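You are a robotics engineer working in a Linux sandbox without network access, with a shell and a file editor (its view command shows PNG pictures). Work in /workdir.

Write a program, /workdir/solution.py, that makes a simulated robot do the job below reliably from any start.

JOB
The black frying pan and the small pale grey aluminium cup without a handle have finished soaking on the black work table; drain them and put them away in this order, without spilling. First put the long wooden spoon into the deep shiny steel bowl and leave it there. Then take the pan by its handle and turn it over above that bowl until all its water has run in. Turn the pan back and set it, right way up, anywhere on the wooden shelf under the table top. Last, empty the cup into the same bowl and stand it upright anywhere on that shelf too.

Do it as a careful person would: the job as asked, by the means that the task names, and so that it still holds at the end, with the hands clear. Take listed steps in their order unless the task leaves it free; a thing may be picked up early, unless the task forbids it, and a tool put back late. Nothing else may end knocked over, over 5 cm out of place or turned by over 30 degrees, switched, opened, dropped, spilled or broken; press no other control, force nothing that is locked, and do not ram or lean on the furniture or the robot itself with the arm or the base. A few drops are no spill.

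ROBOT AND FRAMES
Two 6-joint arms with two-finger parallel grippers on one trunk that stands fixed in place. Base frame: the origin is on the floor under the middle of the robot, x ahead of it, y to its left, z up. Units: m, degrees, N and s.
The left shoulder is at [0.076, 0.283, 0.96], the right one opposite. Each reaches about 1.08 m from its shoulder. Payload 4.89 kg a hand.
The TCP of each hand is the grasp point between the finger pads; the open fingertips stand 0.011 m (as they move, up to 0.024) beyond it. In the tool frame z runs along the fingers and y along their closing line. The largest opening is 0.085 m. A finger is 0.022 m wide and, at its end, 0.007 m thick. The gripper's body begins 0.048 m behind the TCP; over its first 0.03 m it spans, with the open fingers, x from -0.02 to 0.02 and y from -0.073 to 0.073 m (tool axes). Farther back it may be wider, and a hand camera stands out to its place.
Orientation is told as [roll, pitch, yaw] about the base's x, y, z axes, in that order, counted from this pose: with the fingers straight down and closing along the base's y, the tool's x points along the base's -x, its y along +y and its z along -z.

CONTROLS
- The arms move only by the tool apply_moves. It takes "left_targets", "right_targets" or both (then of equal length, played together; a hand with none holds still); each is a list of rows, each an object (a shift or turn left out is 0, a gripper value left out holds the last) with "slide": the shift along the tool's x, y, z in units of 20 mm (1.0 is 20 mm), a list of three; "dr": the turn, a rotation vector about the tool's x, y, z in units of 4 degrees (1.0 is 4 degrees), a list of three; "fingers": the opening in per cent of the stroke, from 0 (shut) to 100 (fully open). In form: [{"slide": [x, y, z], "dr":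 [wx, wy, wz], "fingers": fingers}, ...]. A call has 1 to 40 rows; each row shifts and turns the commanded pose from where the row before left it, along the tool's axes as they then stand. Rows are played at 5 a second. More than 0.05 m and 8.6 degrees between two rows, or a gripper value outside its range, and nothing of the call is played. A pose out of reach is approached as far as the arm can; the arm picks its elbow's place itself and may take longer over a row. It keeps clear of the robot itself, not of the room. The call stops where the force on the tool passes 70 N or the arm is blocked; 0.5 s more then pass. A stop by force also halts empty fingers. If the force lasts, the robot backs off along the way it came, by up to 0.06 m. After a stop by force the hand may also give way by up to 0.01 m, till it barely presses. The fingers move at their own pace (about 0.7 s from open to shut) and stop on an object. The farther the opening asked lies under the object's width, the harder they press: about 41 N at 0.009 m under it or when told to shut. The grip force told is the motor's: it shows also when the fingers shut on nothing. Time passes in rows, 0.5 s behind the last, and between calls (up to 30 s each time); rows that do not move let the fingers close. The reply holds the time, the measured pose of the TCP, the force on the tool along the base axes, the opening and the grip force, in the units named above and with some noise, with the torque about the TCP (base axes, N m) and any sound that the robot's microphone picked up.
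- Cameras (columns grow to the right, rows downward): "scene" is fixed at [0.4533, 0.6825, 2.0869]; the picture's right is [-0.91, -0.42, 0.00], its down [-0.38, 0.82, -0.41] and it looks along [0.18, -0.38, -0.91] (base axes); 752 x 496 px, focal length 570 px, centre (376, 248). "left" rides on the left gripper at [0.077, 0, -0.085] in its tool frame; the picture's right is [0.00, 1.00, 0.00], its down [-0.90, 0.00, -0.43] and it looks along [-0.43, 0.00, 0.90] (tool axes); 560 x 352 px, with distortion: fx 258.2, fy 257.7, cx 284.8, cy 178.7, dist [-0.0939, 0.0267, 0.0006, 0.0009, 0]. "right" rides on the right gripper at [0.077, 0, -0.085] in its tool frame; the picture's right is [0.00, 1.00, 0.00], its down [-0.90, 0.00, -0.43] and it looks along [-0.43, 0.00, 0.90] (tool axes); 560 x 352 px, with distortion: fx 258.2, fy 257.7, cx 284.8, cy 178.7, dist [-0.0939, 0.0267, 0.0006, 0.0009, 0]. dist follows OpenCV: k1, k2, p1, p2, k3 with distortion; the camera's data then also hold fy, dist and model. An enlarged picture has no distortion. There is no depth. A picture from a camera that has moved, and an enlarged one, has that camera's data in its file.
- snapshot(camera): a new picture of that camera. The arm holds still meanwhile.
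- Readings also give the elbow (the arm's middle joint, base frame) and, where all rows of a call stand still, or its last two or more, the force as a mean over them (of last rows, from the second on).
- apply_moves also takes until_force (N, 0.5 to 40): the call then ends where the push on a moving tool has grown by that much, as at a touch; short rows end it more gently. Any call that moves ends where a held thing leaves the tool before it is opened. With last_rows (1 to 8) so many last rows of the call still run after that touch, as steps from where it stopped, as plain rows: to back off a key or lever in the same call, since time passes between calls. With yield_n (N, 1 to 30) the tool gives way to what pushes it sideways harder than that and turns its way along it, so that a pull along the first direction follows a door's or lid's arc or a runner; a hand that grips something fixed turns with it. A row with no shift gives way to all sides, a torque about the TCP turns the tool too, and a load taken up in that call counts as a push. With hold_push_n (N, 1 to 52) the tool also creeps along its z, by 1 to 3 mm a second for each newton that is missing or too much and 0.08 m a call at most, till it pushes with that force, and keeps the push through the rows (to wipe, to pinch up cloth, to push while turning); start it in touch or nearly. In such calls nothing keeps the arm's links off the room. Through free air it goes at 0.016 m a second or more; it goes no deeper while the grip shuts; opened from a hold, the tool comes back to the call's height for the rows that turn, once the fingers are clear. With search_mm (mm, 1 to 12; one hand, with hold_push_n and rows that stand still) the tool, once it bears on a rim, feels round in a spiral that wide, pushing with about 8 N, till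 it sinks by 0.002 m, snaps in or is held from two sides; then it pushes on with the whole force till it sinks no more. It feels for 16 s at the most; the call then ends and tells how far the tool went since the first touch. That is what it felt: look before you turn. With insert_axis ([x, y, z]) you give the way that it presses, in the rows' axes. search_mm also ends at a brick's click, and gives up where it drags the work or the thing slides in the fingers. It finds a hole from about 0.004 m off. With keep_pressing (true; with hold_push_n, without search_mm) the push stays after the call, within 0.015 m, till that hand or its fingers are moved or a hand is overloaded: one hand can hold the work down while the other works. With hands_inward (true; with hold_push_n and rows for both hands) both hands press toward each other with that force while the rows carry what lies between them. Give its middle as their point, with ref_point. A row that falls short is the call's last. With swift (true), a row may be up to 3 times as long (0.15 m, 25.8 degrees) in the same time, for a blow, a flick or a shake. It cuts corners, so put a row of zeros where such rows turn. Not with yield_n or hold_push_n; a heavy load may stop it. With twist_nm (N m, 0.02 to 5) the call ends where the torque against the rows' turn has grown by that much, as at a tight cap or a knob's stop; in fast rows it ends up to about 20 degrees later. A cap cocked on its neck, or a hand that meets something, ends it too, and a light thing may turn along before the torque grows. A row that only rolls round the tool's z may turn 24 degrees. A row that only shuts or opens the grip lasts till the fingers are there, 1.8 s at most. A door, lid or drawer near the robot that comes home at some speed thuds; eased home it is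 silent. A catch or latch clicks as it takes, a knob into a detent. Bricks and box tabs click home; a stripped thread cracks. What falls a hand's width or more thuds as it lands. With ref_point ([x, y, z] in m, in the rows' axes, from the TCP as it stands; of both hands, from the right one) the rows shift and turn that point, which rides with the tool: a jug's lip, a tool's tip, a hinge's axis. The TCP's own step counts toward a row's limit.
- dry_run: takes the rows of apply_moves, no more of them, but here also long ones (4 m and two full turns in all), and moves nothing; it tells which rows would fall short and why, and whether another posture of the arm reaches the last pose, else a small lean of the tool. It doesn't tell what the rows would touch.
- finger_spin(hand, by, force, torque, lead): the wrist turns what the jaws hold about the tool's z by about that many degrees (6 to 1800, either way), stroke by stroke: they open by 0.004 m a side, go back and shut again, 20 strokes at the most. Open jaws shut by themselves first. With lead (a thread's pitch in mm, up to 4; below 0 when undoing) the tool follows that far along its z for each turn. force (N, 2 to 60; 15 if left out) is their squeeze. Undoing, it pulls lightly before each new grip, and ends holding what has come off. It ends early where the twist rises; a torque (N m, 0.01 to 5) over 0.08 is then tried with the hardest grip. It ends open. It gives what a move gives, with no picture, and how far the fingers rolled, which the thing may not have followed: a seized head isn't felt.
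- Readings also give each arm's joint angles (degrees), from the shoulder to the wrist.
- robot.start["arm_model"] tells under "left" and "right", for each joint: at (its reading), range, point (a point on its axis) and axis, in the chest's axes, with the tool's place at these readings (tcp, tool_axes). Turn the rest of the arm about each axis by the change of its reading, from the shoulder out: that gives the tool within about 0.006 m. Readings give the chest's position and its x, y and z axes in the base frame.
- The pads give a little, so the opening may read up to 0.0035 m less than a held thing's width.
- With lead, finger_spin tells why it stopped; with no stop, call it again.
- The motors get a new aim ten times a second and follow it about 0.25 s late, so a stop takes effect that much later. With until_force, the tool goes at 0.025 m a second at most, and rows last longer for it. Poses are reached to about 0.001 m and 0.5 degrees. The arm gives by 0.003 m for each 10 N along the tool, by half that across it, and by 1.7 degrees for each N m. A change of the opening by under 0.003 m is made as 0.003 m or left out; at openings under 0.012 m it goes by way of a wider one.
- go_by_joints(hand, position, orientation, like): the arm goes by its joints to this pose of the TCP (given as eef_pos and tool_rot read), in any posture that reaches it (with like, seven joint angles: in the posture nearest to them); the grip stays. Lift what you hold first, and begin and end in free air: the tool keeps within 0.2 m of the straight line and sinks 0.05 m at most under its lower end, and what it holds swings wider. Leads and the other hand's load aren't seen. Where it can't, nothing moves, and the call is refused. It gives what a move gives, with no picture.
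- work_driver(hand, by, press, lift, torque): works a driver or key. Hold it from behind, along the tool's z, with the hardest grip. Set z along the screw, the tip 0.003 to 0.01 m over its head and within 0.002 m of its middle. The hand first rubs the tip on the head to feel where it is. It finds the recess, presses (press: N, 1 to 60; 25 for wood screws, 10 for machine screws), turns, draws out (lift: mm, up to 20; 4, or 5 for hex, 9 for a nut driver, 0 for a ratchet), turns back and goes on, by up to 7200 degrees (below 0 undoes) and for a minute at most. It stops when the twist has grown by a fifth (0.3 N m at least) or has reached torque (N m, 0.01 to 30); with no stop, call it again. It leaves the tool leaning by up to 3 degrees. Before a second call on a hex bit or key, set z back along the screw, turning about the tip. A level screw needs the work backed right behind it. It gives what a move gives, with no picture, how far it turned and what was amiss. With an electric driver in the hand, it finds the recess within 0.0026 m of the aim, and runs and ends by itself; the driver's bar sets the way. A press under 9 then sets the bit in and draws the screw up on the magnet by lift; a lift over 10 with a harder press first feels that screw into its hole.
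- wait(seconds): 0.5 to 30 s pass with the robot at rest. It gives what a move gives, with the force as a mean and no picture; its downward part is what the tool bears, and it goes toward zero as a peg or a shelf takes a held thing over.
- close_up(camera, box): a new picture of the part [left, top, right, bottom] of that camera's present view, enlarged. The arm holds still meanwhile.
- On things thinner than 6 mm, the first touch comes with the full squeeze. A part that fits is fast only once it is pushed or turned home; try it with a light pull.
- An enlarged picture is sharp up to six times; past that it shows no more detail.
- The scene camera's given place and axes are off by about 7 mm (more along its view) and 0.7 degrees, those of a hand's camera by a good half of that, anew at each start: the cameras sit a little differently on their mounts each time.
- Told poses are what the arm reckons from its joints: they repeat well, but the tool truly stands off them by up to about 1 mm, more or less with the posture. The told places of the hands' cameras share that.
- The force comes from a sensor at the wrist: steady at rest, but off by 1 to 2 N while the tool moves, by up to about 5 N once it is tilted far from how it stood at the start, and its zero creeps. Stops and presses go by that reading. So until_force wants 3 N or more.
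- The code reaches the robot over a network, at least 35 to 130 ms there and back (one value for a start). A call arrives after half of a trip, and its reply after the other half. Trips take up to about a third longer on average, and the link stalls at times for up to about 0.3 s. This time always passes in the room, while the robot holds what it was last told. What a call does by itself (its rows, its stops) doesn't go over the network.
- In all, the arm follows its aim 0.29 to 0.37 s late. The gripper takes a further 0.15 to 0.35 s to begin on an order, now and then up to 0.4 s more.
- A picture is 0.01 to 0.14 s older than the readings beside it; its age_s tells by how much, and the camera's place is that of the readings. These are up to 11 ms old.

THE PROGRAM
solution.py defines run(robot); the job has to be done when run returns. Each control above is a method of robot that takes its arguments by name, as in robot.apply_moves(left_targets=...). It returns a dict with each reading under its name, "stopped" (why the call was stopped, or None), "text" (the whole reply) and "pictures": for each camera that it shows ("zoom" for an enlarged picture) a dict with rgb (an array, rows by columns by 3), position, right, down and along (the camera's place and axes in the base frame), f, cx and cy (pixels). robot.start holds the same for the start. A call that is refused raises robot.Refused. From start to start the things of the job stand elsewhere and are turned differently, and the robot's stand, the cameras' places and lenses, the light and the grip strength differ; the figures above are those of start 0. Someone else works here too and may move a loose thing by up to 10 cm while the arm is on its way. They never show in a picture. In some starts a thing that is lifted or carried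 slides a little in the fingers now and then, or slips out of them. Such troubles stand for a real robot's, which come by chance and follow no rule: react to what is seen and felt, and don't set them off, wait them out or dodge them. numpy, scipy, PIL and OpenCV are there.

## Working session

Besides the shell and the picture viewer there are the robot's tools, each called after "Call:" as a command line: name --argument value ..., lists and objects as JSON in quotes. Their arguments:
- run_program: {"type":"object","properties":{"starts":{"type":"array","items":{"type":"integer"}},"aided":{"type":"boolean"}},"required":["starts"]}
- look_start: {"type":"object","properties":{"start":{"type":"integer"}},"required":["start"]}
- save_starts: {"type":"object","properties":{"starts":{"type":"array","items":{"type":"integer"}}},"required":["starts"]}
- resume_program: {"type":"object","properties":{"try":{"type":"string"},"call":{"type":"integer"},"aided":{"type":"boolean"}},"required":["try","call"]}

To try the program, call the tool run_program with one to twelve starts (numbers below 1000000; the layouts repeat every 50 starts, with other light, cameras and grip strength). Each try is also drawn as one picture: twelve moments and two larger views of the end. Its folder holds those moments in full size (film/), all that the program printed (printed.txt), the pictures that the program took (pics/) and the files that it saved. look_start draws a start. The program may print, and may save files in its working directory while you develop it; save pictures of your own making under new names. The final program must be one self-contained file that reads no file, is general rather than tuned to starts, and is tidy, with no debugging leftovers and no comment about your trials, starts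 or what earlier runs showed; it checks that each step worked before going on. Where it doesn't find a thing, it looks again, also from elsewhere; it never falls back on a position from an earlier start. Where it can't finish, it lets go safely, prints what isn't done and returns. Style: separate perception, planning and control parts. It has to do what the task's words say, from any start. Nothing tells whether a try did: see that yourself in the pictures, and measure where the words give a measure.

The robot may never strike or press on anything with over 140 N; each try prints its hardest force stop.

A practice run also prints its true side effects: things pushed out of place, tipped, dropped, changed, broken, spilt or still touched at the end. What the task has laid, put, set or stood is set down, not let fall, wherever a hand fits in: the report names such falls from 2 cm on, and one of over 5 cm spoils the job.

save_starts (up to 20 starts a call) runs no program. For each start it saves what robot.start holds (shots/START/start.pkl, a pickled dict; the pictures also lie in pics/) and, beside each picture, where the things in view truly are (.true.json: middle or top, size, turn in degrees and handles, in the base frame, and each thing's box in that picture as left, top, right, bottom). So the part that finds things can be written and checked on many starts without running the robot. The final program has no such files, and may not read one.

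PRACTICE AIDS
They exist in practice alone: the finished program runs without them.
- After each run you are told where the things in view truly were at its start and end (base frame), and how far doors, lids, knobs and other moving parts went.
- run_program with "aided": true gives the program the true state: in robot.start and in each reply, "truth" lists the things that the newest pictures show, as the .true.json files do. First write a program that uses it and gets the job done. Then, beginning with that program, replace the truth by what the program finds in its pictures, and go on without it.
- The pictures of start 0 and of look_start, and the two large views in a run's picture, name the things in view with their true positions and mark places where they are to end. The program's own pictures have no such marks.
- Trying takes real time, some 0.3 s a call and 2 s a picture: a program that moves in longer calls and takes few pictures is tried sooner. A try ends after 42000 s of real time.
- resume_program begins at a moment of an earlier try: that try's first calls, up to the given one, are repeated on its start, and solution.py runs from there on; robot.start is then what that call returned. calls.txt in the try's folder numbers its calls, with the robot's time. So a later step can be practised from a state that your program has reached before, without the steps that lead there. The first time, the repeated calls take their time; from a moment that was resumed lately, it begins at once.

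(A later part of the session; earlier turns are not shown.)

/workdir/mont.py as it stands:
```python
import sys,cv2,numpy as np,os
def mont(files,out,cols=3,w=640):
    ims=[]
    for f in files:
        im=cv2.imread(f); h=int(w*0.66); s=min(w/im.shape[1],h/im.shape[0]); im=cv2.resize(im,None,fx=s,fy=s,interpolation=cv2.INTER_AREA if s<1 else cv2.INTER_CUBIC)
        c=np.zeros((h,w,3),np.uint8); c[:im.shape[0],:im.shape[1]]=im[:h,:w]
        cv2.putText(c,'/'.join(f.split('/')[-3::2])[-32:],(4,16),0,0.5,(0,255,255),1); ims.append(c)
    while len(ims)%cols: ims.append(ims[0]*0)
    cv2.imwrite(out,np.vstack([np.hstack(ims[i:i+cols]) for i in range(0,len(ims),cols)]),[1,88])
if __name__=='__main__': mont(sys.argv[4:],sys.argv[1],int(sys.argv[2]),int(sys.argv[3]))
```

Call:
run_program --starts '[50,150,200,2,10]' --aided true

```text
start 50: the program ran to its end; ended at 171 s after 82 calls; force stops 0; side effects: none; picture: runs/018_start50/film.png
truly, at the start (base frame, m): wooden spoon middle [0.731, 0.5, 0.984], turned -90.0 degrees; deep steel bowl middle [0.679, 0.142, 0.978], turned 111.0 degrees; frying pan middle [0.818, 0.5, 0.971], turned 0.0 degrees; aluminium cup middle [0.671, -0.114, 0.968], turned -49.0 degrees
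truly, at the end (base frame, m): wooden spoon middle [0.73, 0.192, 1.035], turned -135.0 degrees; deep steel bowl middle [0.679, 0.141, 0.978], turned 112.0 degrees; frying pan middle [0.77, 0.241, 0.468], turned -148.0 degrees; aluminium cup middle [0.671, -0.114, 0.968], turned -49.0 degrees
truly, parts that move: cherry stoner plunger slides from 0 (shut) to 22 (open) mm: -0 at the start, -0 to -0 on the way, -0 at the end; press lever turns from 0 (shut) to 62 (open) degrees: 0 at the start, 0 to 0 on the way, 0 at the end
err [0.003 0.766] [0.005 0.749]
pour at call 56
  #57 apply t=127.4 real=138/9.1 | l F[-1.3, -1.2, -15.2] T[-0.21, -0.01, -0.66] o19.7 | r F[0.1, 5.1, 6.3] T[-0.14, 0.2, 0.27] o30.4 
row40 [ 0. -5. -3. -0.  0.  4.] 32 [0.978, 1.328] err [0.002 0.929] [0.005 0.557]
  #60 apply t=136.4 real=217/9.0 | l F[-4.8, 1.1, -12.5] T[0.54, 0.08, 0.07] o18.8 | r F[5.0, 4.0, 7.7] T[-0.44, 1.14, -0.79] o30.7 
row80 [-3. -8.  6. -2.  1. -2.] 111 [0.978, 1.499] err [0.002 0.574] [0.002 1.128]
  #63 apply t=138.6 real=38/2.2 | l F[-3.2, 1.4, -12.9] T[0.64, 0.18, 0.16] o19.1 | r F[4.4, 4.0, 8.0] T[-0.47, 1.2, -0.84] o30.7 
row120 [-2. -8.  6. -0.  2. -2.] 118 [0.978, 1.482] err [0.003 0.353] [0.002 0.937]
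  #66 wait t=140.5 real=30/1.9 | l F[-3.5, 1.4, -13.6] T[0.68, 0.16, 0.15] o19.1 | r F[4.7, 4.1, 8.9] T[-0.49, 1.14, -0.85] o30.7 
  #68 apply t=146.6 real=116/6.1 | l F[-0.4, -4.7, -14.1] T[-0.52, 0.08, -0.39] o18.8 | r F[-1.6, 8.5, 6.9] T[0.03, 0.08, 0.22] o31.3 
back [ -4. -18.  -3.  -4.  -4.   0.] 2 [1.038, 1.14] err [0.004 0.859] [0.005 0.891]
  #71 apply t=149.0 real=39/2.4 | l F[-1.5, -4.6, -15.0] T[-0.51, -0.14, -0.46] o18.8 | r F[-0.6, 9.1, 6.8] T[0.05, 0.17, 0.16] o31.3 
  #72 apply t=156.7 real=136/7.7 | l F[3.4, -4.5, -16.4] T[-0.23, -0.35, -0.25] o18.3 | r F[-4.1, 6.7, 7.2] T[0.31, 0.51, 0.41] o30.7 
  #73 apply t=162.1 real=93/5.4 | l F[-3.4, -0.8, -14.1] T[-0.25, 0.46, -0.31] o19.1 | r F[2.0, 7.0, 9.7] T[-0.29, 0.19, -0.19] o30.4 
shelf [-6. -8. -3. -6. -1.  2.] 2 [0.443, 0.547] err [0.002 0.85 ] [0.005 0.799]
  #76 apply t=163.9 real=27/1.8 | l F[-3.6, -0.2, -13.9] T[-0.34, 0.41, -0.36] o19.1 | r F[1.8, 5.5, 9.1] T[-0.15, 0.28, -0.02] o30.4 
  #77 apply t=165.9 real=34/2.0 | l F[-1.4, 1.0, -10.8] T[-0.15, 0.28, -0.27] o18.8 | r F[0.6, 4.2, 7.1] T[-0.26, 0.2, -0.23] o30.4 stopped in row 7 (left hand): the force on the tool changed by as much as was asked; the commanded pose now lies on the row's line, as far along as the tool got
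touch True
down [-6. -8. -0. -6. -0. -0.] 1 [0.425, 0.515] err [0. 0.] [0. 0.]
  #79 apply t=168.1 real=36/2.2 | l F[-0.8, 2.8, 0.5] T[0.04, 0.05, -0.27] o45.2 | r F[-0.6, 2.6, 2.3] T[-0.36, 0.21, -0.32] o45.2 
  #80 apply t=170.7 real=49/2.6 | l F[-0.8, 2.7, 0.6] T[0.06, 0.05, -0.25] o45.2 | r F[-0.2, 2.2, 2.9] T[-0.34, 0.3, -0.27] o45.2 
pan c[0.77, 0.241, 0.468] yaw-148.0 tilt0 z[0.425, 0.511] h[[0.635, 0.157, 0.489]] spoon c[0.73, 0.192, 1.035] yaw-135.0 tilt44 z[0.923, 1.146] h[[0.761, 0.223, 1.075]]
done at 82 1370.09254860878

start 150: the program ran to its end; ended at 171 s after 85 calls; force stops 0; side effects: none; picture: runs/018_start150/film.png
truly, at the start (base frame, m): wooden spoon middle [0.731, 0.5, 0.984], turned -90.0 degrees; deep steel bowl middle [0.679, 0.142, 0.978], turned 111.0 degrees; frying pan middle [0.818, 0.5, 0.971], turned 0.0 degrees; work table shelf top [1.0, 0.59, 0.425], turned -90.0 degrees; aluminium cup middle [0.671, -0.114, 0.968], turned -49.0 degrees
truly, at the end (base frame, m): wooden spoon middle [0.726, 0.193, 1.035], turned -131.0 degrees; deep steel bowl middle [0.679, 0.138, 0.978], turned 116.0 degrees; frying pan middle [0.766, 0.238, 0.468], turned -148.0 degrees; work table shelf top [1.0, 0.59, 0.425], turned -90.0 degrees; aluminium cup middle [0.671, -0.114, 0.968], turned -49.0 degrees
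truly, parts that move: cherry stoner plunger slides from 0 (shut) to 22 (open) mm: -0 at the start, -0 to -0 on the way, -0 at the end; press lever turns from 0 (shut) to 62 (open) degrees: 0 at the start, 0 to 0 on the way, 0 at the end; nutcracker lever turns from 0 (shut) to 80 (open) degrees: 0 at the start, 0 to 0 on the way, 0 at the end
 -3. -6. -2.  1.  3.] 23 [0.988, 1.273] err [0.003 0.511] [0.001 0.52 ]
  #60 apply t=129.8 real=216/8.8 | l F[3.4, -9.0, -7.8] T[-0.71, 0.34, 0.62] o19.6 | r F[2.4, 2.8, 1.3] T[0.08, 0.11, 0.33] o30.8 
row80 [ 0. -5. -4. -1.  1.  3.] 54 [0.968, 1.442] err [0.002 0.522] [0.001 0.65 ]
  #63 apply t=138.5 real=185/8.7 | l F[-0.3, -5.5, -14.7] T[-0.38, -0.12, 0.69] o19.6 | r F[5.9, -1.0, 3.4] T[-0.09, -0.31, 0.04] o30.4 
row120 [-1. -5.  1. -2.  0.  3.] 119 [0.988, 1.489] err [0.001 0.163] [0.004 0.366]
  #66 apply t=140.3 real=32/1.8 | l F[0.3, -5.3, -16.4] T[-0.34, -0.08, 0.73] o19.6 | r F[5.9, -0.1, 4.9] T[-0.05, -0.51, -0.04] o30.4 
row160 [-1. -4.  1. -2.  0.  2.] 122 [0.99, 1.48] err [0.001 0.242] [0.004 0.531]
  #69 wait t=141.9 real=30/1.6 | l F[1.1, -5.0, -15.1] T[-0.5, -0.2, 0.82] o19.6 | r F[5.2, -0.4, 3.9] T[0.0, -0.2, -0.16] o30.4 
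  #71 apply t=147.8 real=104/5.9 | l F[5.3, -4.7, -2.5] T[-0.48, 0.88, 0.52] o20.3 | r F[-0.6, -0.3, 0.0] T[0.16, 0.12, 0.36] o30.4 
back [-1. -4. -7. -3.  0.  4.] 4 [1.023, 1.147] err [0.002 0.363] [0.    0.118]
  #74 apply t=149.7 real=35/1.9 | l F[4.3, -6.3, -8.6] T[-0.58, 0.74, 0.38] o20.9 | r F[-0.4, 1.8, 3.7] T[0.2, 0.06, 0.29] o30.4 
  #75 apply t=157.6 real=135/7.9 | l F[4.6, -7.9, -9.4] T[-0.66, 0.31, 0.71] o20.3 | r F[-1.0, 3.0, 4.1] T[0.14, 0.08, 0.01] o30.4 
  #76 apply t=162.8 real=96/5.2 | l F[2.5, -5.7, -7.6] T[0.45, 1.28, 0.0] o20.9 | r F[1.6, 3.3, 3.7] T[0.11, -0.3, 0.26] o30.4 
shelf [-2. -8. -8. -4. -3.  7.] 5 [0.425, 0.555] err [0.004 1.065] [0.004 0.745]
  #79 apply t=164.4 real=27/1.6 | l F[3.5, -5.7, 1.5] T[0.48, 1.09, -0.07] o20.0 | r F[1.0, 2.3, -1.1] T[0.37, -0.18, 0.39] o30.4 
  #80 apply t=165.8 real=23/1.4 | l F[5.0, -3.3, -3.3] T[0.45, 1.01, -0.11] o19.3 | r F[-0.3, 1.0, 1.1] T[0.2, -0.06, 0.36] o30.4 stopped in row 4 (left hand): the force on the tool changed by as much as was asked; the commanded pose now lies on the row's line, as far along as the tool got
touch True
down [-1. -4. -1. -2.  2.  3.] 2 [0.422, 0.528] err [0. 0.] [0. 0.]
  #82 apply t=168.1 real=36/2.3 | l F[2.5, -3.2, 5.8] T[0.67, 0.67, 0.03] o44.8 | r F[1.4, 0.4, -1.0] T[0.03, -0.06, 0.06] o45.2 
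  #83 apply t=170.5 real=38/2.4 | l F[3.9, -3.3, 6.5] T[0.74, 0.74, -0.06] o44.8 | r F[1.4, 0.4, -1.3] T[0.04, -0.06, 0.04] o45.2 
pan c[0.766, 0.238, 0.468] yaw-148.0 tilt0 z[0.425, 0.511] h[[0.63, 0.154, 0.489]] spoon c[0.726, 0.193, 1.035] yaw-131.0 tilt44 z[0.926, 1.143] h[[0.755, 0.226, 1.075]]
done at 85 1475.8711144924164

start 200: the program ran to its end; ended at 161 s after 79 calls; force stops 0; side effects: none; picture: runs/018_start200/film.png
truly, at the start (base frame, m): wooden spoon middle [0.731, 0.5, 0.984], turned -90.0 degrees; deep steel bowl middle [0.679, 0.142, 0.978], turned 111.0 degrees; frying pan middle [0.818, 0.5, 0.971], turned 0.0 degrees; aluminium cup middle [0.671, -0.114, 0.968], turned -49.0 degrees
truly, at the end (base frame, m): wooden spoon middle [0.729, 0.195, 1.035], turned -135.0 degrees; deep steel bowl middle [0.679, 0.141, 0.978], turned 112.0 degrees; frying pan middle [0.767, 0.237, 0.468], turned -149.0 degrees; aluminium cup middle [0.671, -0.114, 0.968], turned -49.0 degrees
truly, parts that move: cherry stoner plunger slides from 0 (shut) to 22 (open) mm: -0 at the start, -0 to -0 on the way, -0 at the end; press lever turns from 0 (shut) to 62 (open) degrees: 0 at the start, 0 to 0 on the way, 0 at the end
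, 1.274] err [0.002 0.859] [0.003 0.412]
  #55 apply t=115.2 real=14/4.7 | l F[0.2, -4.8, -18.4] T[-0.41, 0.3, 0.07] o19.2 | r F[-2.0, 5.7, 9.2] T[0.11, -0.2, 0.02] o30.4 
bowl [ 1. -2. -5.  1. -0.  2.] 3 [1.033, 1.144] err [0.002 0.794] [0.003 0.447]
pour at call 56
  #57 apply t=124.0 real=178/8.8 | l F[-1.8, -5.5, -14.7] T[-0.07, 0.13, 0.08] o19.5 | r F[-0.4, 4.5, 4.9] T[0.07, 0.0, 0.11] o30.7 
row40 [ 0. -3.  0.  1.  0.  2.] 54 [0.976, 1.449] err [0.001 0.376] [0.002 0.387]
  #60 apply t=129.4 real=113/5.4 | l F[-8.6, -0.3, -16.4] T[0.22, 0.41, -0.35] o19.2 | r F[3.9, 1.1, 6.7] T[-0.07, -0.06, -0.32] o30.7 
row80 [-1. -2.  3.  0.  0. -2.] 120 [0.986, 1.483] err [0.002 0.427] [0.004 0.36 ]
  #63 wait t=131.0 real=29/1.6 | l F[-8.4, -0.5, -16.5] T[0.24, 0.33, -0.4] o19.2 | r F[3.4, 0.9, 6.8] T[-0.08, 0.03, -0.23] o30.7 
  #65 apply t=137.0 real=112/6.0 | l F[-1.1, -7.6, -15.8] T[-0.29, 0.07, 0.06] o18.9 | r F[-1.4, 8.2, 7.9] T[0.03, -0.1, 0.02] o30.7 
back [-1. -7. -3. -1. -2.  2.] 2 [1.04, 1.141] err [0.002 0.647] [0.003 0.83 ]
  #68 apply t=139.0 real=36/2.0 | l F[0.8, -6.4, -17.0] T[-0.32, -0.04, 0.01] o18.9 | r F[-3.1, 7.6, 7.3] T[0.11, -0.08, 0.15] o30.7 
  #69 apply t=146.9 real=147/7.9 | l F[1.2, -5.8, -16.2] T[-0.22, -0.23, 0.08] o19.2 | r F[-3.0, 7.0, 7.1] T[0.07, 0.15, 0.05] o30.4 
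  #70 apply t=152.2 real=90/5.3 | l F[-4.8, -4.3, -14.6] T[-0.24, 0.39, -0.04] o19.2 | r F[2.4, 5.6, 7.3] T[0.05, -0.29, -0.11] o30.4 
shelf [-2. -6. -2. -2. -3.  4.] 2 [0.444, 0.549] err [0.002 0.956] [0.005 0.683]
  #73 apply t=153.8 real=29/1.6 | l F[-4.4, -4.1, -13.9] T[-0.11, 0.53, 0.01] o19.2 | r F[3.5, 4.5, 7.0] T[0.05, -0.23, -0.01] o30.4 
  #74 apply t=155.5 real=28/1.7 | l F[-2.0, -3.3, -10.0] T[-0.15, 0.24, 0.04] o19.2 | r F[1.0, 3.8, 3.9] T[0.02, -0.12, -0.11] o30.4 stopped in row 6 (left hand): the force on the tool changed by as much as was asked; the commanded pose now lies on the row's line, as far along as the tool got
touch True
down [-3. -6. -2. -3. -3.  0.] 1 [0.424, 0.521] err [0. 0.] [0. 0.]
  #76 apply t=158.6 real=48/3.1 | l F[0.3, 0.1, 0.3] T[0.05, 0.06, 0.0] o45.6 | r F[-1.7, 0.5, 0.3] T[-0.01, -0.11, -0.19] o45.1 
  #77 apply t=161.1 real=41/2.5 | l F[1.0, -0.3, 0.4] T[0.05, 0.07, -0.01] o45.6 | r F[-1.5, 1.0, 0.3] T[-0.06, -0.1, -0.24] o45.1 
pan c[0.767, 0.237, 0.468] yaw-149.0 tilt0 z[0.425, 0.511] h[[0.631, 0.155, 0.489]] spoon c[0.729, 0.195, 1.035] yaw-135.0 tilt40 z[0.932, 1.138] h[[0.762, 0.228, 1.071]]
done at 79 1224.902629852295

start 2: the program ran to its end; ended at 167 s after 82 calls; force stops 0; side effects: none; picture: runs/018_start2/film.png
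truly, at the start (base frame, m): wooden spoon middle [0.731, 0.5, 0.984], turned -90.0 degrees; deep steel bowl middle [0.788, 0.199, 0.978], turned 88.0 degrees; frying pan middle [0.818, 0.5, 0.971], turned 0.0 degrees; aluminium cup middle [0.727, -0.016, 0.968], turned -63.0 degrees
truly, at the end (base frame, m): wooden spoon middle [0.842, 0.249, 1.031], turned -138.0 degrees; deep steel bowl middle [0.787, 0.199, 0.978], turned 87.0 degrees; frying pan middle [0.768, 0.25, 0.468], turned -146.0 degrees; aluminium cup middle [0.727, -0.016, 0.968], turned -63.0 degrees
truly, parts that move: cherry stoner plunger slides from 0 (shut) to 22 (open) mm: -0 at the start, -0 to -0 on the way, -0 at the end; press lever turns from 0 (shut) to 62 (open) degrees: 0 at the start, 0 to 0 on the way, 0 at the end; nutcracker lever turns from 0 (shut) to 80 (open) degrees: 0 at the start, 0 to 0 on the way, 0 at the end
 at call 56
  #57 apply t=123.8 real=241/9.0 | l F[-10.3, 1.3, -11.6] T[-0.49, 0.39, -1.09] o19.5 | r F[-1.5, 3.0, 2.6] T[-0.01, 0.07, 0.27] o30.3 
row40 [-3. -5. -5. -5.  0.  2.] 32 [0.975, 1.326] err [0.002 1.066] [0.003 0.888]
  #60 apply t=132.7 real=206/8.9 | l F[-22.5, -3.5, -7.2] T[-0.59, 1.2, -2.07] o18.9 | r F[4.5, 4.2, 1.5] T[-0.34, -0.36, -0.61] o30.9 
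row80 [-4. -8.  0. -5. -2.  0.] 114 [0.983, 1.497] err [0.002 0.427] [0.004 0.7  ]
  #63 apply t=135.6 real=46/2.9 | l F[-19.5, -3.7, -8.3] T[-0.73, 1.12, -1.88] o18.9 | r F[1.8, 3.8, 3.1] T[-0.2, -0.24, -0.79] o30.9 
row120 [-6. -9.  4. -5. -2. -3.] 131 [0.982, 1.437] err [0.001 0.561] [0.003 0.796]
  #66 wait t=137.3 real=27/1.7 | l F[-19.5, -3.9, -8.0] T[-0.76, 1.06, -1.89] o18.9 | r F[1.8, 4.0, 2.9] T[-0.18, -0.17, -0.78] o30.9 
  #68 apply t=143.9 real=107/6.6 | l F[-5.4, -7.3, -9.7] T[-0.83, 0.31, -0.23] o18.3 | r F[-4.9, 11.6, 0.1] T[0.29, -0.3, 0.2] o31.5 
back [ -7. -22.  -5.  -9.  -5.  -1.] 3 [1.032, 1.143] err [0.003 1.268] [0.006 1.328]
  #71 apply t=146.0 real=34/2.1 | l F[-5.9, -7.0, -11.0] T[-0.71, 0.13, -0.23] o18.9 | r F[-5.1, 11.0, 0.2] T[0.21, -0.33, 0.15] o31.5 
  #72 apply t=153.9 real=125/7.9 | l F[-2.6, -8.1, -10.1] T[-0.69, -0.48, -0.5] o18.9 | r F[-10.1, 9.8, 2.6] T[0.35, -0.02, -0.07] o31.2 
  #73 apply t=159.2 real=78/5.3 | l F[-5.6, 2.2, -15.7] T[-0.85, 0.26, -0.35] o18.9 | r F[0.6, 5.9, 3.8] T[0.25, -0.33, 0.14] o31.2 
shelf [ -8. -16.  -4.  -9.  -5.   1.] 3 [0.436, 0.552] err [0.002 1.213] [0.005 1.206]
  #76 apply t=160.9 real=25/1.7 | l F[-5.8, 1.8, -15.8] T[-0.88, 0.05, -0.45] o18.9 | r F[1.0, 5.6, 4.5] T[0.3, -0.09, 0.42] o31.2 
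  #77 apply t=162.4 real=27/1.5 | l F[-1.0, 6.3, -13.7] T[-0.61, 0.12, -0.42] o18.3 | r F[-3.3, 1.4, 3.2] T[-0.07, -0.27, 0.01] o30.9 stopped in row 5 (left hand): the force on the tool changed by as much as was asked; the commanded pose now lies on the row's line, as far along as the tool got
touch True
down [ -7. -16.   0.  -8.  -4.  -1.] 2 [0.421, 0.526] err [0. 0.] [0. 0.]
  #79 apply t=164.3 real=34/1.9 | l F[-4.0, 6.4, -2.7] T[-0.31, -0.27, -0.25] o44.7 | r F[-1.2, 0.6, -1.2] T[0.01, -0.24, -0.14] o45.3 
  #80 apply t=166.8 real=41/2.5 | l F[-3.4, 5.8, -3.4] T[-0.37, -0.34, -0.25] o44.7 | r F[-0.5, 0.9, -2.1] T[0.04, -0.27, -0.12] o45.6 
pan c[0.768, 0.25, 0.468] yaw-146.0 tilt0 z[0.425, 0.511] h[[0.635, 0.162, 0.489]] spoon c[0.842, 0.249, 1.031] yaw-138.0 tilt42 z[0.924, 1.138] h[[0.876, 0.279, 1.07]]
done at 82 1947.3060619831085

start 10: the program ran to its end; ended at 166 s after 82 calls; force stops 0; side effects: none; picture: runs/018_start10/film.png
truly, at the start (base frame, m): wooden spoon middle [0.731, 0.5, 0.984], turned -90.0 degrees; deep steel bowl middle [0.723, 0.116, 0.978], turned -163.0 degrees; frying pan middle [0.818, 0.5, 0.971], turned 0.0 degrees; aluminium cup middle [0.685, -0.183, 0.968], turned 173.0 degrees
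truly, at the end (base frame, m): wooden spoon middle [0.758, 0.18, 1.031], turned -119.0 degrees; deep steel bowl middle [0.722, 0.115, 0.978], turned -163.0 degrees; frying pan middle [0.768, 0.23, 0.468], turned -150.0 degrees; aluminium cup middle [0.685, -0.183, 0.968], turned 173.0 degrees
truly, parts that move: cherry stoner plunger slides from 0 (shut) to 22 (open) mm: -0 at the start, -0 to -0 on the way, -0 at the end; press lever turns from 0 (shut) to 62 (open) degrees: 0 at the start, 0 to 0 on the way, 0 at the end
[0.001 0.411] [0.003 1.008]
pour at call 56
  #57 apply t=123.9 real=148/8.8 | l F[-3.4, -2.2, -15.5] T[-0.46, 0.71, -0.07] o19.8 | r F[0.2, -0.1, 5.7] T[0.36, -0.67, 0.0] o30.4 
row40 [ 0. -1. -1. -0.  0.  5.] 31 [0.987, 1.32] err [0.001 0.398] [0.002 0.546]
  #60 apply t=132.7 real=215/8.8 | l F[-8.2, -1.2, -14.9] T[-0.25, 0.17, -0.55] o19.8 | r F[3.5, 0.1, 9.2] T[0.06, -0.31, -0.01] o30.0 
row80 [ 1.  2.  0. -0.  1.  7.] 115 [0.999, 1.485] err [0.003 0.992] [0.004 0.753]
  #63 apply t=135.6 real=57/2.9 | l F[-5.4, -1.1, -17.7] T[-0.15, 0.06, -0.54] o19.8 | r F[0.4, -1.1, 11.1] T[0.07, -0.17, 0.34] o30.0 
row120 [ 0.  2. -0. -1.  1.  7.] 134 [1.007, 1.421] err [0.002 1.015] [0.004 0.875]
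  #66 wait t=137.3 real=32/1.7 | l F[-3.9, 0.1, -18.4] T[-0.22, -0.36, -0.13] o19.8 | r F[-0.8, -1.9, 12.0] T[0.17, 0.2, -0.1] o30.0 
  #68 apply t=144.0 real=137/6.7 | l F[1.6, -0.7, -10.4] T[-0.83, 0.48, -0.06] o20.1 | r F[-3.8, -2.4, 2.8] T[0.45, 0.02, 0.36] o30.0 
back [ 2. -2. -2. -1. -0.  8.] 4 [1.029, 1.151] err [0.002 1.034] [0.001 0.597]
  #71 apply t=146.1 real=36/2.1 | l F[-2.0, -1.0, -10.6] T[-0.73, 0.7, 0.22] o20.1 | r F[-1.4, -1.7, 1.5] T[0.36, -0.46, -0.43] o30.0 
  #72 apply t=153.6 real=144/7.5 | l F[-0.1, 1.1, -7.8] T[-1.25, -0.14, 0.06] o20.1 | r F[-2.4, -3.7, 0.3] T[0.41, -0.04, -0.28] o30.0 
  #73 apply t=158.9 real=100/5.3 | l F[1.6, 2.8, -10.4] T[-0.65, 1.01, 0.04] o20.5 | r F[-4.9, -4.7, 2.8] T[0.33, -0.28, -0.17] o30.0 
shelf [ 1.  0. -7. -1.  0.  8.] 6 [0.425, 0.556] err [0.002 1.501] [0.001 0.727]
  #76 apply t=160.5 real=28/1.6 | l F[0.9, 1.1, -1.9] T[-0.14, 0.7, 0.24] o20.1 | r F[-4.2, -3.7, -1.0] T[0.09, -0.34, -0.23] o30.0 
  #77 apply t=161.9 real=26/1.4 | l F[3.3, 1.7, -10.0] T[-0.2, 0.65, 0.11] o19.8 | r F[-5.0, -3.7, 3.4] T[0.13, -0.15, -0.02] o30.0 stopped in row 4 (left hand): the force on the tool changed by as much as was asked; the commanded pose now lies on the row's line, as far along as the tool got
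touch True
down [-1. -0. -1. -1. -0.  4.] 2 [0.423, 0.529] err [0. 0.] [0. 0.]
  #79 apply t=163.5 real=31/1.6 | l F[-0.2, -0.9, 0.8] T[0.07, 0.15, 0.13] o44.8 | r F[-1.6, -1.1, -0.9] T[0.1, -0.23, 0.01] o45.6 
  #80 apply t=165.9 real=48/2.4 | l F[-0.1, -1.5, 1.2] T[0.11, 0.21, 0.16] o44.8 | r F[-1.7, -0.6, -0.9] T[0.07, -0.24, -0.06] o45.6 
pan c[0.768, 0.23, 0.468] yaw-150.0 tilt0 z[0.425, 0.511] h[[0.63, 0.151, 0.489]] spoon c[0.758, 0.18, 1.031] yaw-119.0 tilt42 z[0.924, 1.139] h[[0.78, 0.22, 1.07]]
done at 82 1395.723640680313
```

```bash
cd /workdir; for k in 150 2; do echo == $k; head -32 runs/018_start$k/printed.txt | cut -c1-190; done; ls runs/018_start2/pics/*.png | xargs -n1 basename | tr '\n' ' '
```

```text
== 150
45.0
spoon 0.0108 25.7
in hand [ 0.     0.    -0.001  0.027 -0.188 -0.262]
  #17 apply t=28.5 real=4/1.6 | l F[1.2, -0.9, -0.5] T[0.08, 0.15, 0.07] o10.8 stopped in row 4 (left hand): the force on the tool changed by as much as was asked; the commanded pose now lie
touch True
spoon c[0.727, 0.189, 1.053] yaw-135.0 tilt54 z[0.926, 1.18] h[[0.753, 0.215, 1.1]]
spoon c[0.73, 0.192, 1.035] yaw-135.0 tilt44 z[0.925, 1.144] h[[0.761, 0.223, 1.075]]
pan [0.73  0.5   0.976 0.    0.    0.   ] -0.23645460321679931
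pinched 0.0239 25.4 [   0.66     0.457    0.976 -130.       0.       0.   ]
pan [   0.654    0.46     0.976 -127.591    0.       0.   ] 0.02401653824767334
flip [-38.691 -31.62  125.25   -3.766 -33.535  95.121] [-9.2  4.3  0.  73.2 69.3 83.1 40.4] 0.04707054945721495
[-38.7 -31.6   0.  125.3  -3.6 -33.5  95.3]
ready at call 40
  #41 apply t=85.6 real=9/2.5 | l F[3.5, -4.4, 4.4] T[0.27, 0.65, 0.35] o44.8 | r F[0.9, 0.0, -0.9] T[0.07, -0.08, 0.08] o45.2 
  #42 apply t=86.8 real=5/1.2 | l F[3.5, -3.9, 4.6] T[0.28, 0.68, 0.29] o33.7 | r F[0.7, -0.2, -1.1] T[0.12, -0.11, 0.08] o34.0 
  #43 apply t=88.1 real=4/1.3 | l F[3.5, -4.2, 4.8] T[0.29, 0.71, 0.33] o33.7 | r F[0.8, 0.0, -0.9] T[0.09, -0.04, 0.2] o30.8 
  #44 apply t=89.4 real=4/1.3 | l F[2.8, -4.2, 5.1] T[0.31, 0.86, 0.25] o19.6 | r F[1.3, -0.4, -1.0] T[0.15, -0.19, 0.05] o30.8 
gripped [ 0.088 -0.    -0.005  0.248 -0.001  0.016]
gripped [0. 0. 0. 0. 0. 0.] 0 [0.928, 1.014] err [0.001 0.309] [0.001 0.405]
  #48 apply t=93.5 real=13/4.1 | l F[1.5, -6.3, -13.2] T[0.01, 1.05, 0.31] o19.6 | r F[3.0, 2.6, 8.4] T[0.27, -0.21, 0.04] o30.4 
25 [ 0.  0. -4. -1.  1.  3.] 3 [0.939, 1.046] err [0.001 0.555] [0.006 0.805]
46 248 280 120
  #50 apply t=101.0 real=24/7.5 | l F[3.6, -5.8, -14.0] T[-0.1, 0.89, 0.35] o19.6 | r F[0.4, 1.9, 8.4] T[0.38, -0.08, 0.23] o30.4 
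  #51 apply t=107.8 real=22/6.8 | l F[5.9, -5.8, -12.9] T[-0.4, 1.05, 0.58] o19.6 | r F[-2.0, 1.2, 7.8] T[0.22, -0.11, 0.38] o30.4 
high [ 0. -1. -7. -1.  0.  1.] 3 [1.159, 1.271] err [0.004 0.586] [0.003 0.682]
  #55 apply t=112.4 real=14/4.6 | l F[3.3, -4.9, -7.5] T[-0.52, 0.76, 0.38] o20.3 | r F[0.8, -0.4, 3.7] T[0.39, -0.02, 0.05] o30.4 
bowl [ 1. -2. -7. -1.  1.  3.] 4 [1.022, 1.147] err [0.003 0.439] [0.002 0.412]
pour at call 56
  #57 apply t=121.0 real=119/8.6 | l F[3.5, -7.7, -8.1] T[-0.56, 0.62, 0.53] o20.0 | r F[1.2, 2.0, 3.5] T[0.28, 0.07, 0.31] o30.4 
row40 [ 1. -3. -6. -2.  1.  3.] 23 [0.988, 1.273] err [0.003 0.511] [0.001 0.52 ]
  #60 apply t=129.8 real=216/8.8 | l F[3.4, -9.0, -7.8] T[-0.71, 0.34, 0.62] o19.6 | r F[2.4, 2.8, 1.3] T[0.08, 0.11, 0.33] o30.8 
row80 [ 0. -5. -4. -1.  1.  3.] 54 [0.968, 1.442] err [0.002 0.522] [0.001 0.65 ]
== 2
45.0
spoon 0.0108 30.6
in hand [-0.     0.    -0.001 -0.043 -0.288  0.091]
  #17 apply t=29.6 real=5/1.5 | l F[-3.9, 0.4, 1.0] T[-0.11, -0.4, -0.21] o10.8 stopped in row 4 (left hand): the force on the tool changed by as much as was asked; the commanded pose now li
touch True
spoon c[0.835, 0.247, 1.053] yaw-135.0 tilt55 z[0.925, 1.181] h[[0.86, 0.272, 1.1]]
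spoon c[0.842, 0.249, 1.031] yaw-138.0 tilt42 z[0.924, 1.138] h[[0.876, 0.279, 1.07]]
pan [0.73  0.5   0.976 0.    0.    0.   ] -0.23645460321679931
pinched 0.024 31.1 [   0.66     0.514    0.976 -125.       0.       0.   ]
pan [   0.656    0.519    0.976 -122.994    0.       0.   ] 0.015942721215850424
flip [-44.542 -29.844 124.459  -3.034 -32.291  94.818] [-14.6   5.4   0.   72.   68.8  83.2  40. ] 0.044582514736853686
[-44.7 -30.    0.  124.7  -2.5 -32.1  95.2]
ready at call 40
  #41 apply t=87.2 real=9/2.7 | l F[-7.2, 4.2, -0.2] T[-0.04, -0.05, -0.28] o44.7 | r F[-3.0, 0.3, -1.3] T[0.05, -0.36, -0.31] o45.3 
  #42 apply t=88.9 real=6/1.7 | l F[-7.5, 4.3, -0.1] T[-0.03, -0.02, -0.29] o33.6 | r F[-2.7, 0.2, -1.6] T[0.1, -0.36, -0.28] o34.5 
  #43 apply t=90.2 real=4/1.3 | l F[-7.4, 4.3, -0.2] T[-0.03, -0.04, -0.29] o33.6 | r F[-2.9, 0.4, -1.5] T[0.08, -0.44, -0.46] o30.9 
  #44 apply t=91.8 real=5/1.6 | l F[-9.0, 3.8, -0.9] T[-0.1, -0.12, -0.3] o19.5 | r F[-2.1, 0.6, -0.3] T[0.25, -0.3, -0.25] o30.9 
gripped [ 0.088  0.    -0.005  0.248  0.     0.017]
gripped [0. 0. 0. 0. 0. 0.] 0 [0.928, 1.015] err [0.002 0.059] [0.001 0.294]
  #48 apply t=96.1 real=13/4.3 | l F[-7.8, 2.5, -19.6] T[-0.44, -0.02, -0.53] o19.5 | r F[-0.8, 2.6, 7.1] T[0.45, -0.33, -0.16] o30.9 
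25 [ 1.  1. -3.  0.  0.  2.] 2 [0.94, 1.046] err [0.002 0.774] [0.004 0.907]
46 248 300 132
  #50 apply t=103.1 real=93/7.0 | l F[-8.6, -0.9, -17.4] T[-0.44, 0.29, -0.51] o19.2 | r F[-1.9, 5.4, 6.0] T[0.39, -0.51, -0.13] o30.3 
  #51 apply t=110.1 real=307/7.0 | l F[-8.1, -1.6, -14.9] T[-0.57, 0.49, -0.45] o19.2 | r F[-3.7, 7.1, 4.4] T[0.13, -0.5, -0.14] o30.3 
high [-1. -3. -6. -2. -1.  0.] 3 [1.16, 1.272] err [0.004 1.277] [0.004 0.792]
  #55 apply t=114.8 real=193/4.7 | l F[-8.0, -0.8, -17.3] T[-0.53, 0.27, -0.5] o19.2 | r F[-4.1, 5.3, 6.4] T[0.33, -0.47, -0.11] o30.3 
bowl [-1. -3. -6. -2. -0.  0.] 3 [1.031, 1.141] err [0.005 1.077] [0.003 0.911]
pour at call 56
  #57 apply t=123.8 real=241/9.0 | l F[-10.3, 1.3, -11.6] T[-0.49, 0.39, -1.09] o19.5 | r F[-1.5, 3.0, 2.6] T[-0.01, 0.07, 0.27] o30.3 
row40 [-3. -5. -5. -5.  0.  2.] 32 [0.975, 1.326] err [0.002 1.066] [0.003 0.888]
  #60 apply t=132.7 real=206/8.9 | l F[-22.5, -3.5, -7.2] T[-0.59, 1.2, -2.07] o18.9 | r F[4.5, 4.2, 1.5] T[-0.34, -0.36, -0.61] o30.9 
row80 [-4. -8.  0. -5. -2.  0.] 114 [0.983, 1.497] err [0.002 0.427] [0.004 0.7  ]
000_left.png 000_right.png 000_scene.png 004_left.png 006_right.png 009_left.png 012_left.png 015_left.png 017_left.png 018_right.png 022_right.png 026_left.png 027_right.png 032_left.png 041_left.png 044_left.png 046_left.png 050_left.png 051_right.png 057_left.png 058_right.png 059_right.png 062_right.png 067_right.png 068_left.png 069_scene.png 071_right.png 074_right.png 075_scene.png 078_right.png 079_scene.png 081_right.png 082_scene.png 084_left.png 087_right.png 088_scene.png 093_right.png 094_left.png 098_right.png 101_left.png 102_right.png 
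```

View /workdir/runs/018_start2/film.png

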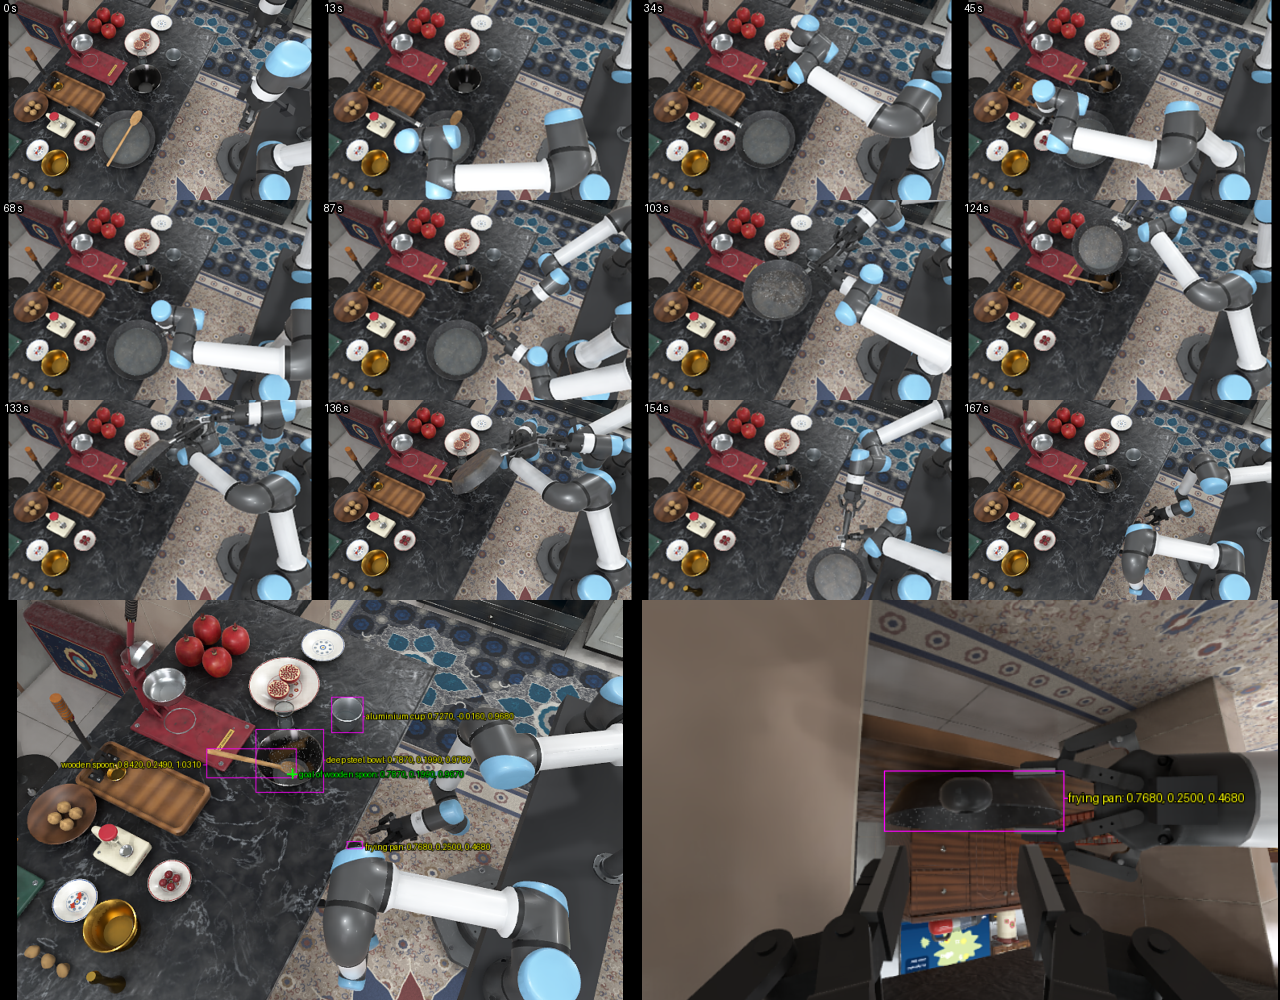

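```bash
cd /workdir; d=runs/018_start10/pics; python3 mont.py v/m.jpg 3 560 $d/004_left.png $d/006_right.png $d/009_left.png $d/012_left.png $d/018_right.png $d/026_left.png $d/027_right.png $d/032_left.png $d/041_left.png $d/044_left.png $d/046_left.png $d/050_left.png; ls $d | grep png | tr '\n' ' '
```

```text
000_left.png 000_right.png 000_scene.png 003_left.png 006_right.png 008_left.png 012_left.png 014_left.png 017_left.png 018_right.png 022_right.png 025_left.png 026_right.png 031_left.png 041_left.png 043_left.png 046_left.png 050_left.png 051_right.png 057_left.png 058_right.png 059_right.png 062_right.png 067_right.png 068_left.png 069_scene.png 071_right.png 074_right.png 075_scene.png 078_right.png 079_scene.png 081_right.png 082_scene.png 084_left.png 087_right.png 088_scene.png 093_right.png 094_left.png 098_right.png 101_left.png 102_right.png [ WARN:0@0.007] global loadsave.cpp:275 findDecoder imread_('runs/018_start10/pics/004_left.png'): can't open/read file: check file path/integrity
Traceback (most recent call last):
  File "/workdir/mont.py", line 10, in <module>
    if __name__=='__main__': mont(sys.argv[4:],sys.argv[1],int(sys.argv[2]),int(sys.argv[3]))
                             ~~~~^^^^^^^^^^^^^^^^^^^^^^^^^^^^^^^^^^^^^^^^^^^^^^^^^^^^^^^^^^^^
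  File "/workdir/mont.py", line 5, in mont
    im=cv2.imread(f); h=int(w*0.66); s=min(w/im.shape[1],h/im.shape[0]); im=cv2.resize(im,None,fx=s,fy=s,interpolation=cv2.INTER_AREA if s<1 else cv2.INTER_CUBIC)
                                             ^^^^^^^^
AttributeError: 'NoneType' object has no attribute 'shape'
```

View /workdir/v/m.jpg

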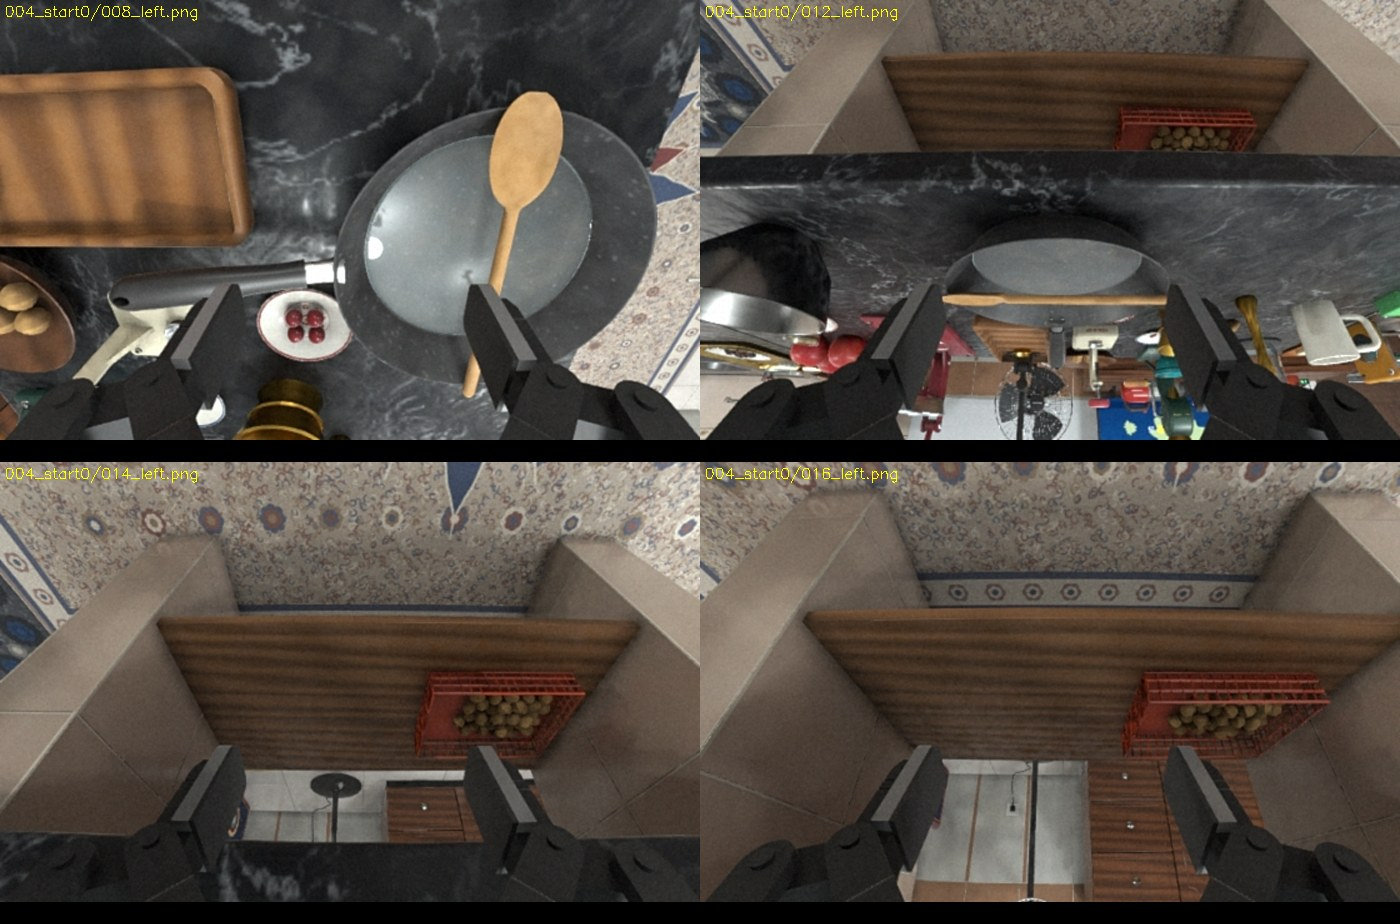

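```bash
cd /workdir; d=runs/018_start10/pics; python3 mont.py v/m.jpg 3 520 $(for n in 003_left 006_right 008_left 012_left 018_right 025_left 026_right 031_left 041_left 043_left 046_left 050_left 051_right 067_right 068_left; do echo $d/$n.png; done)
```

```text
(no output)
```

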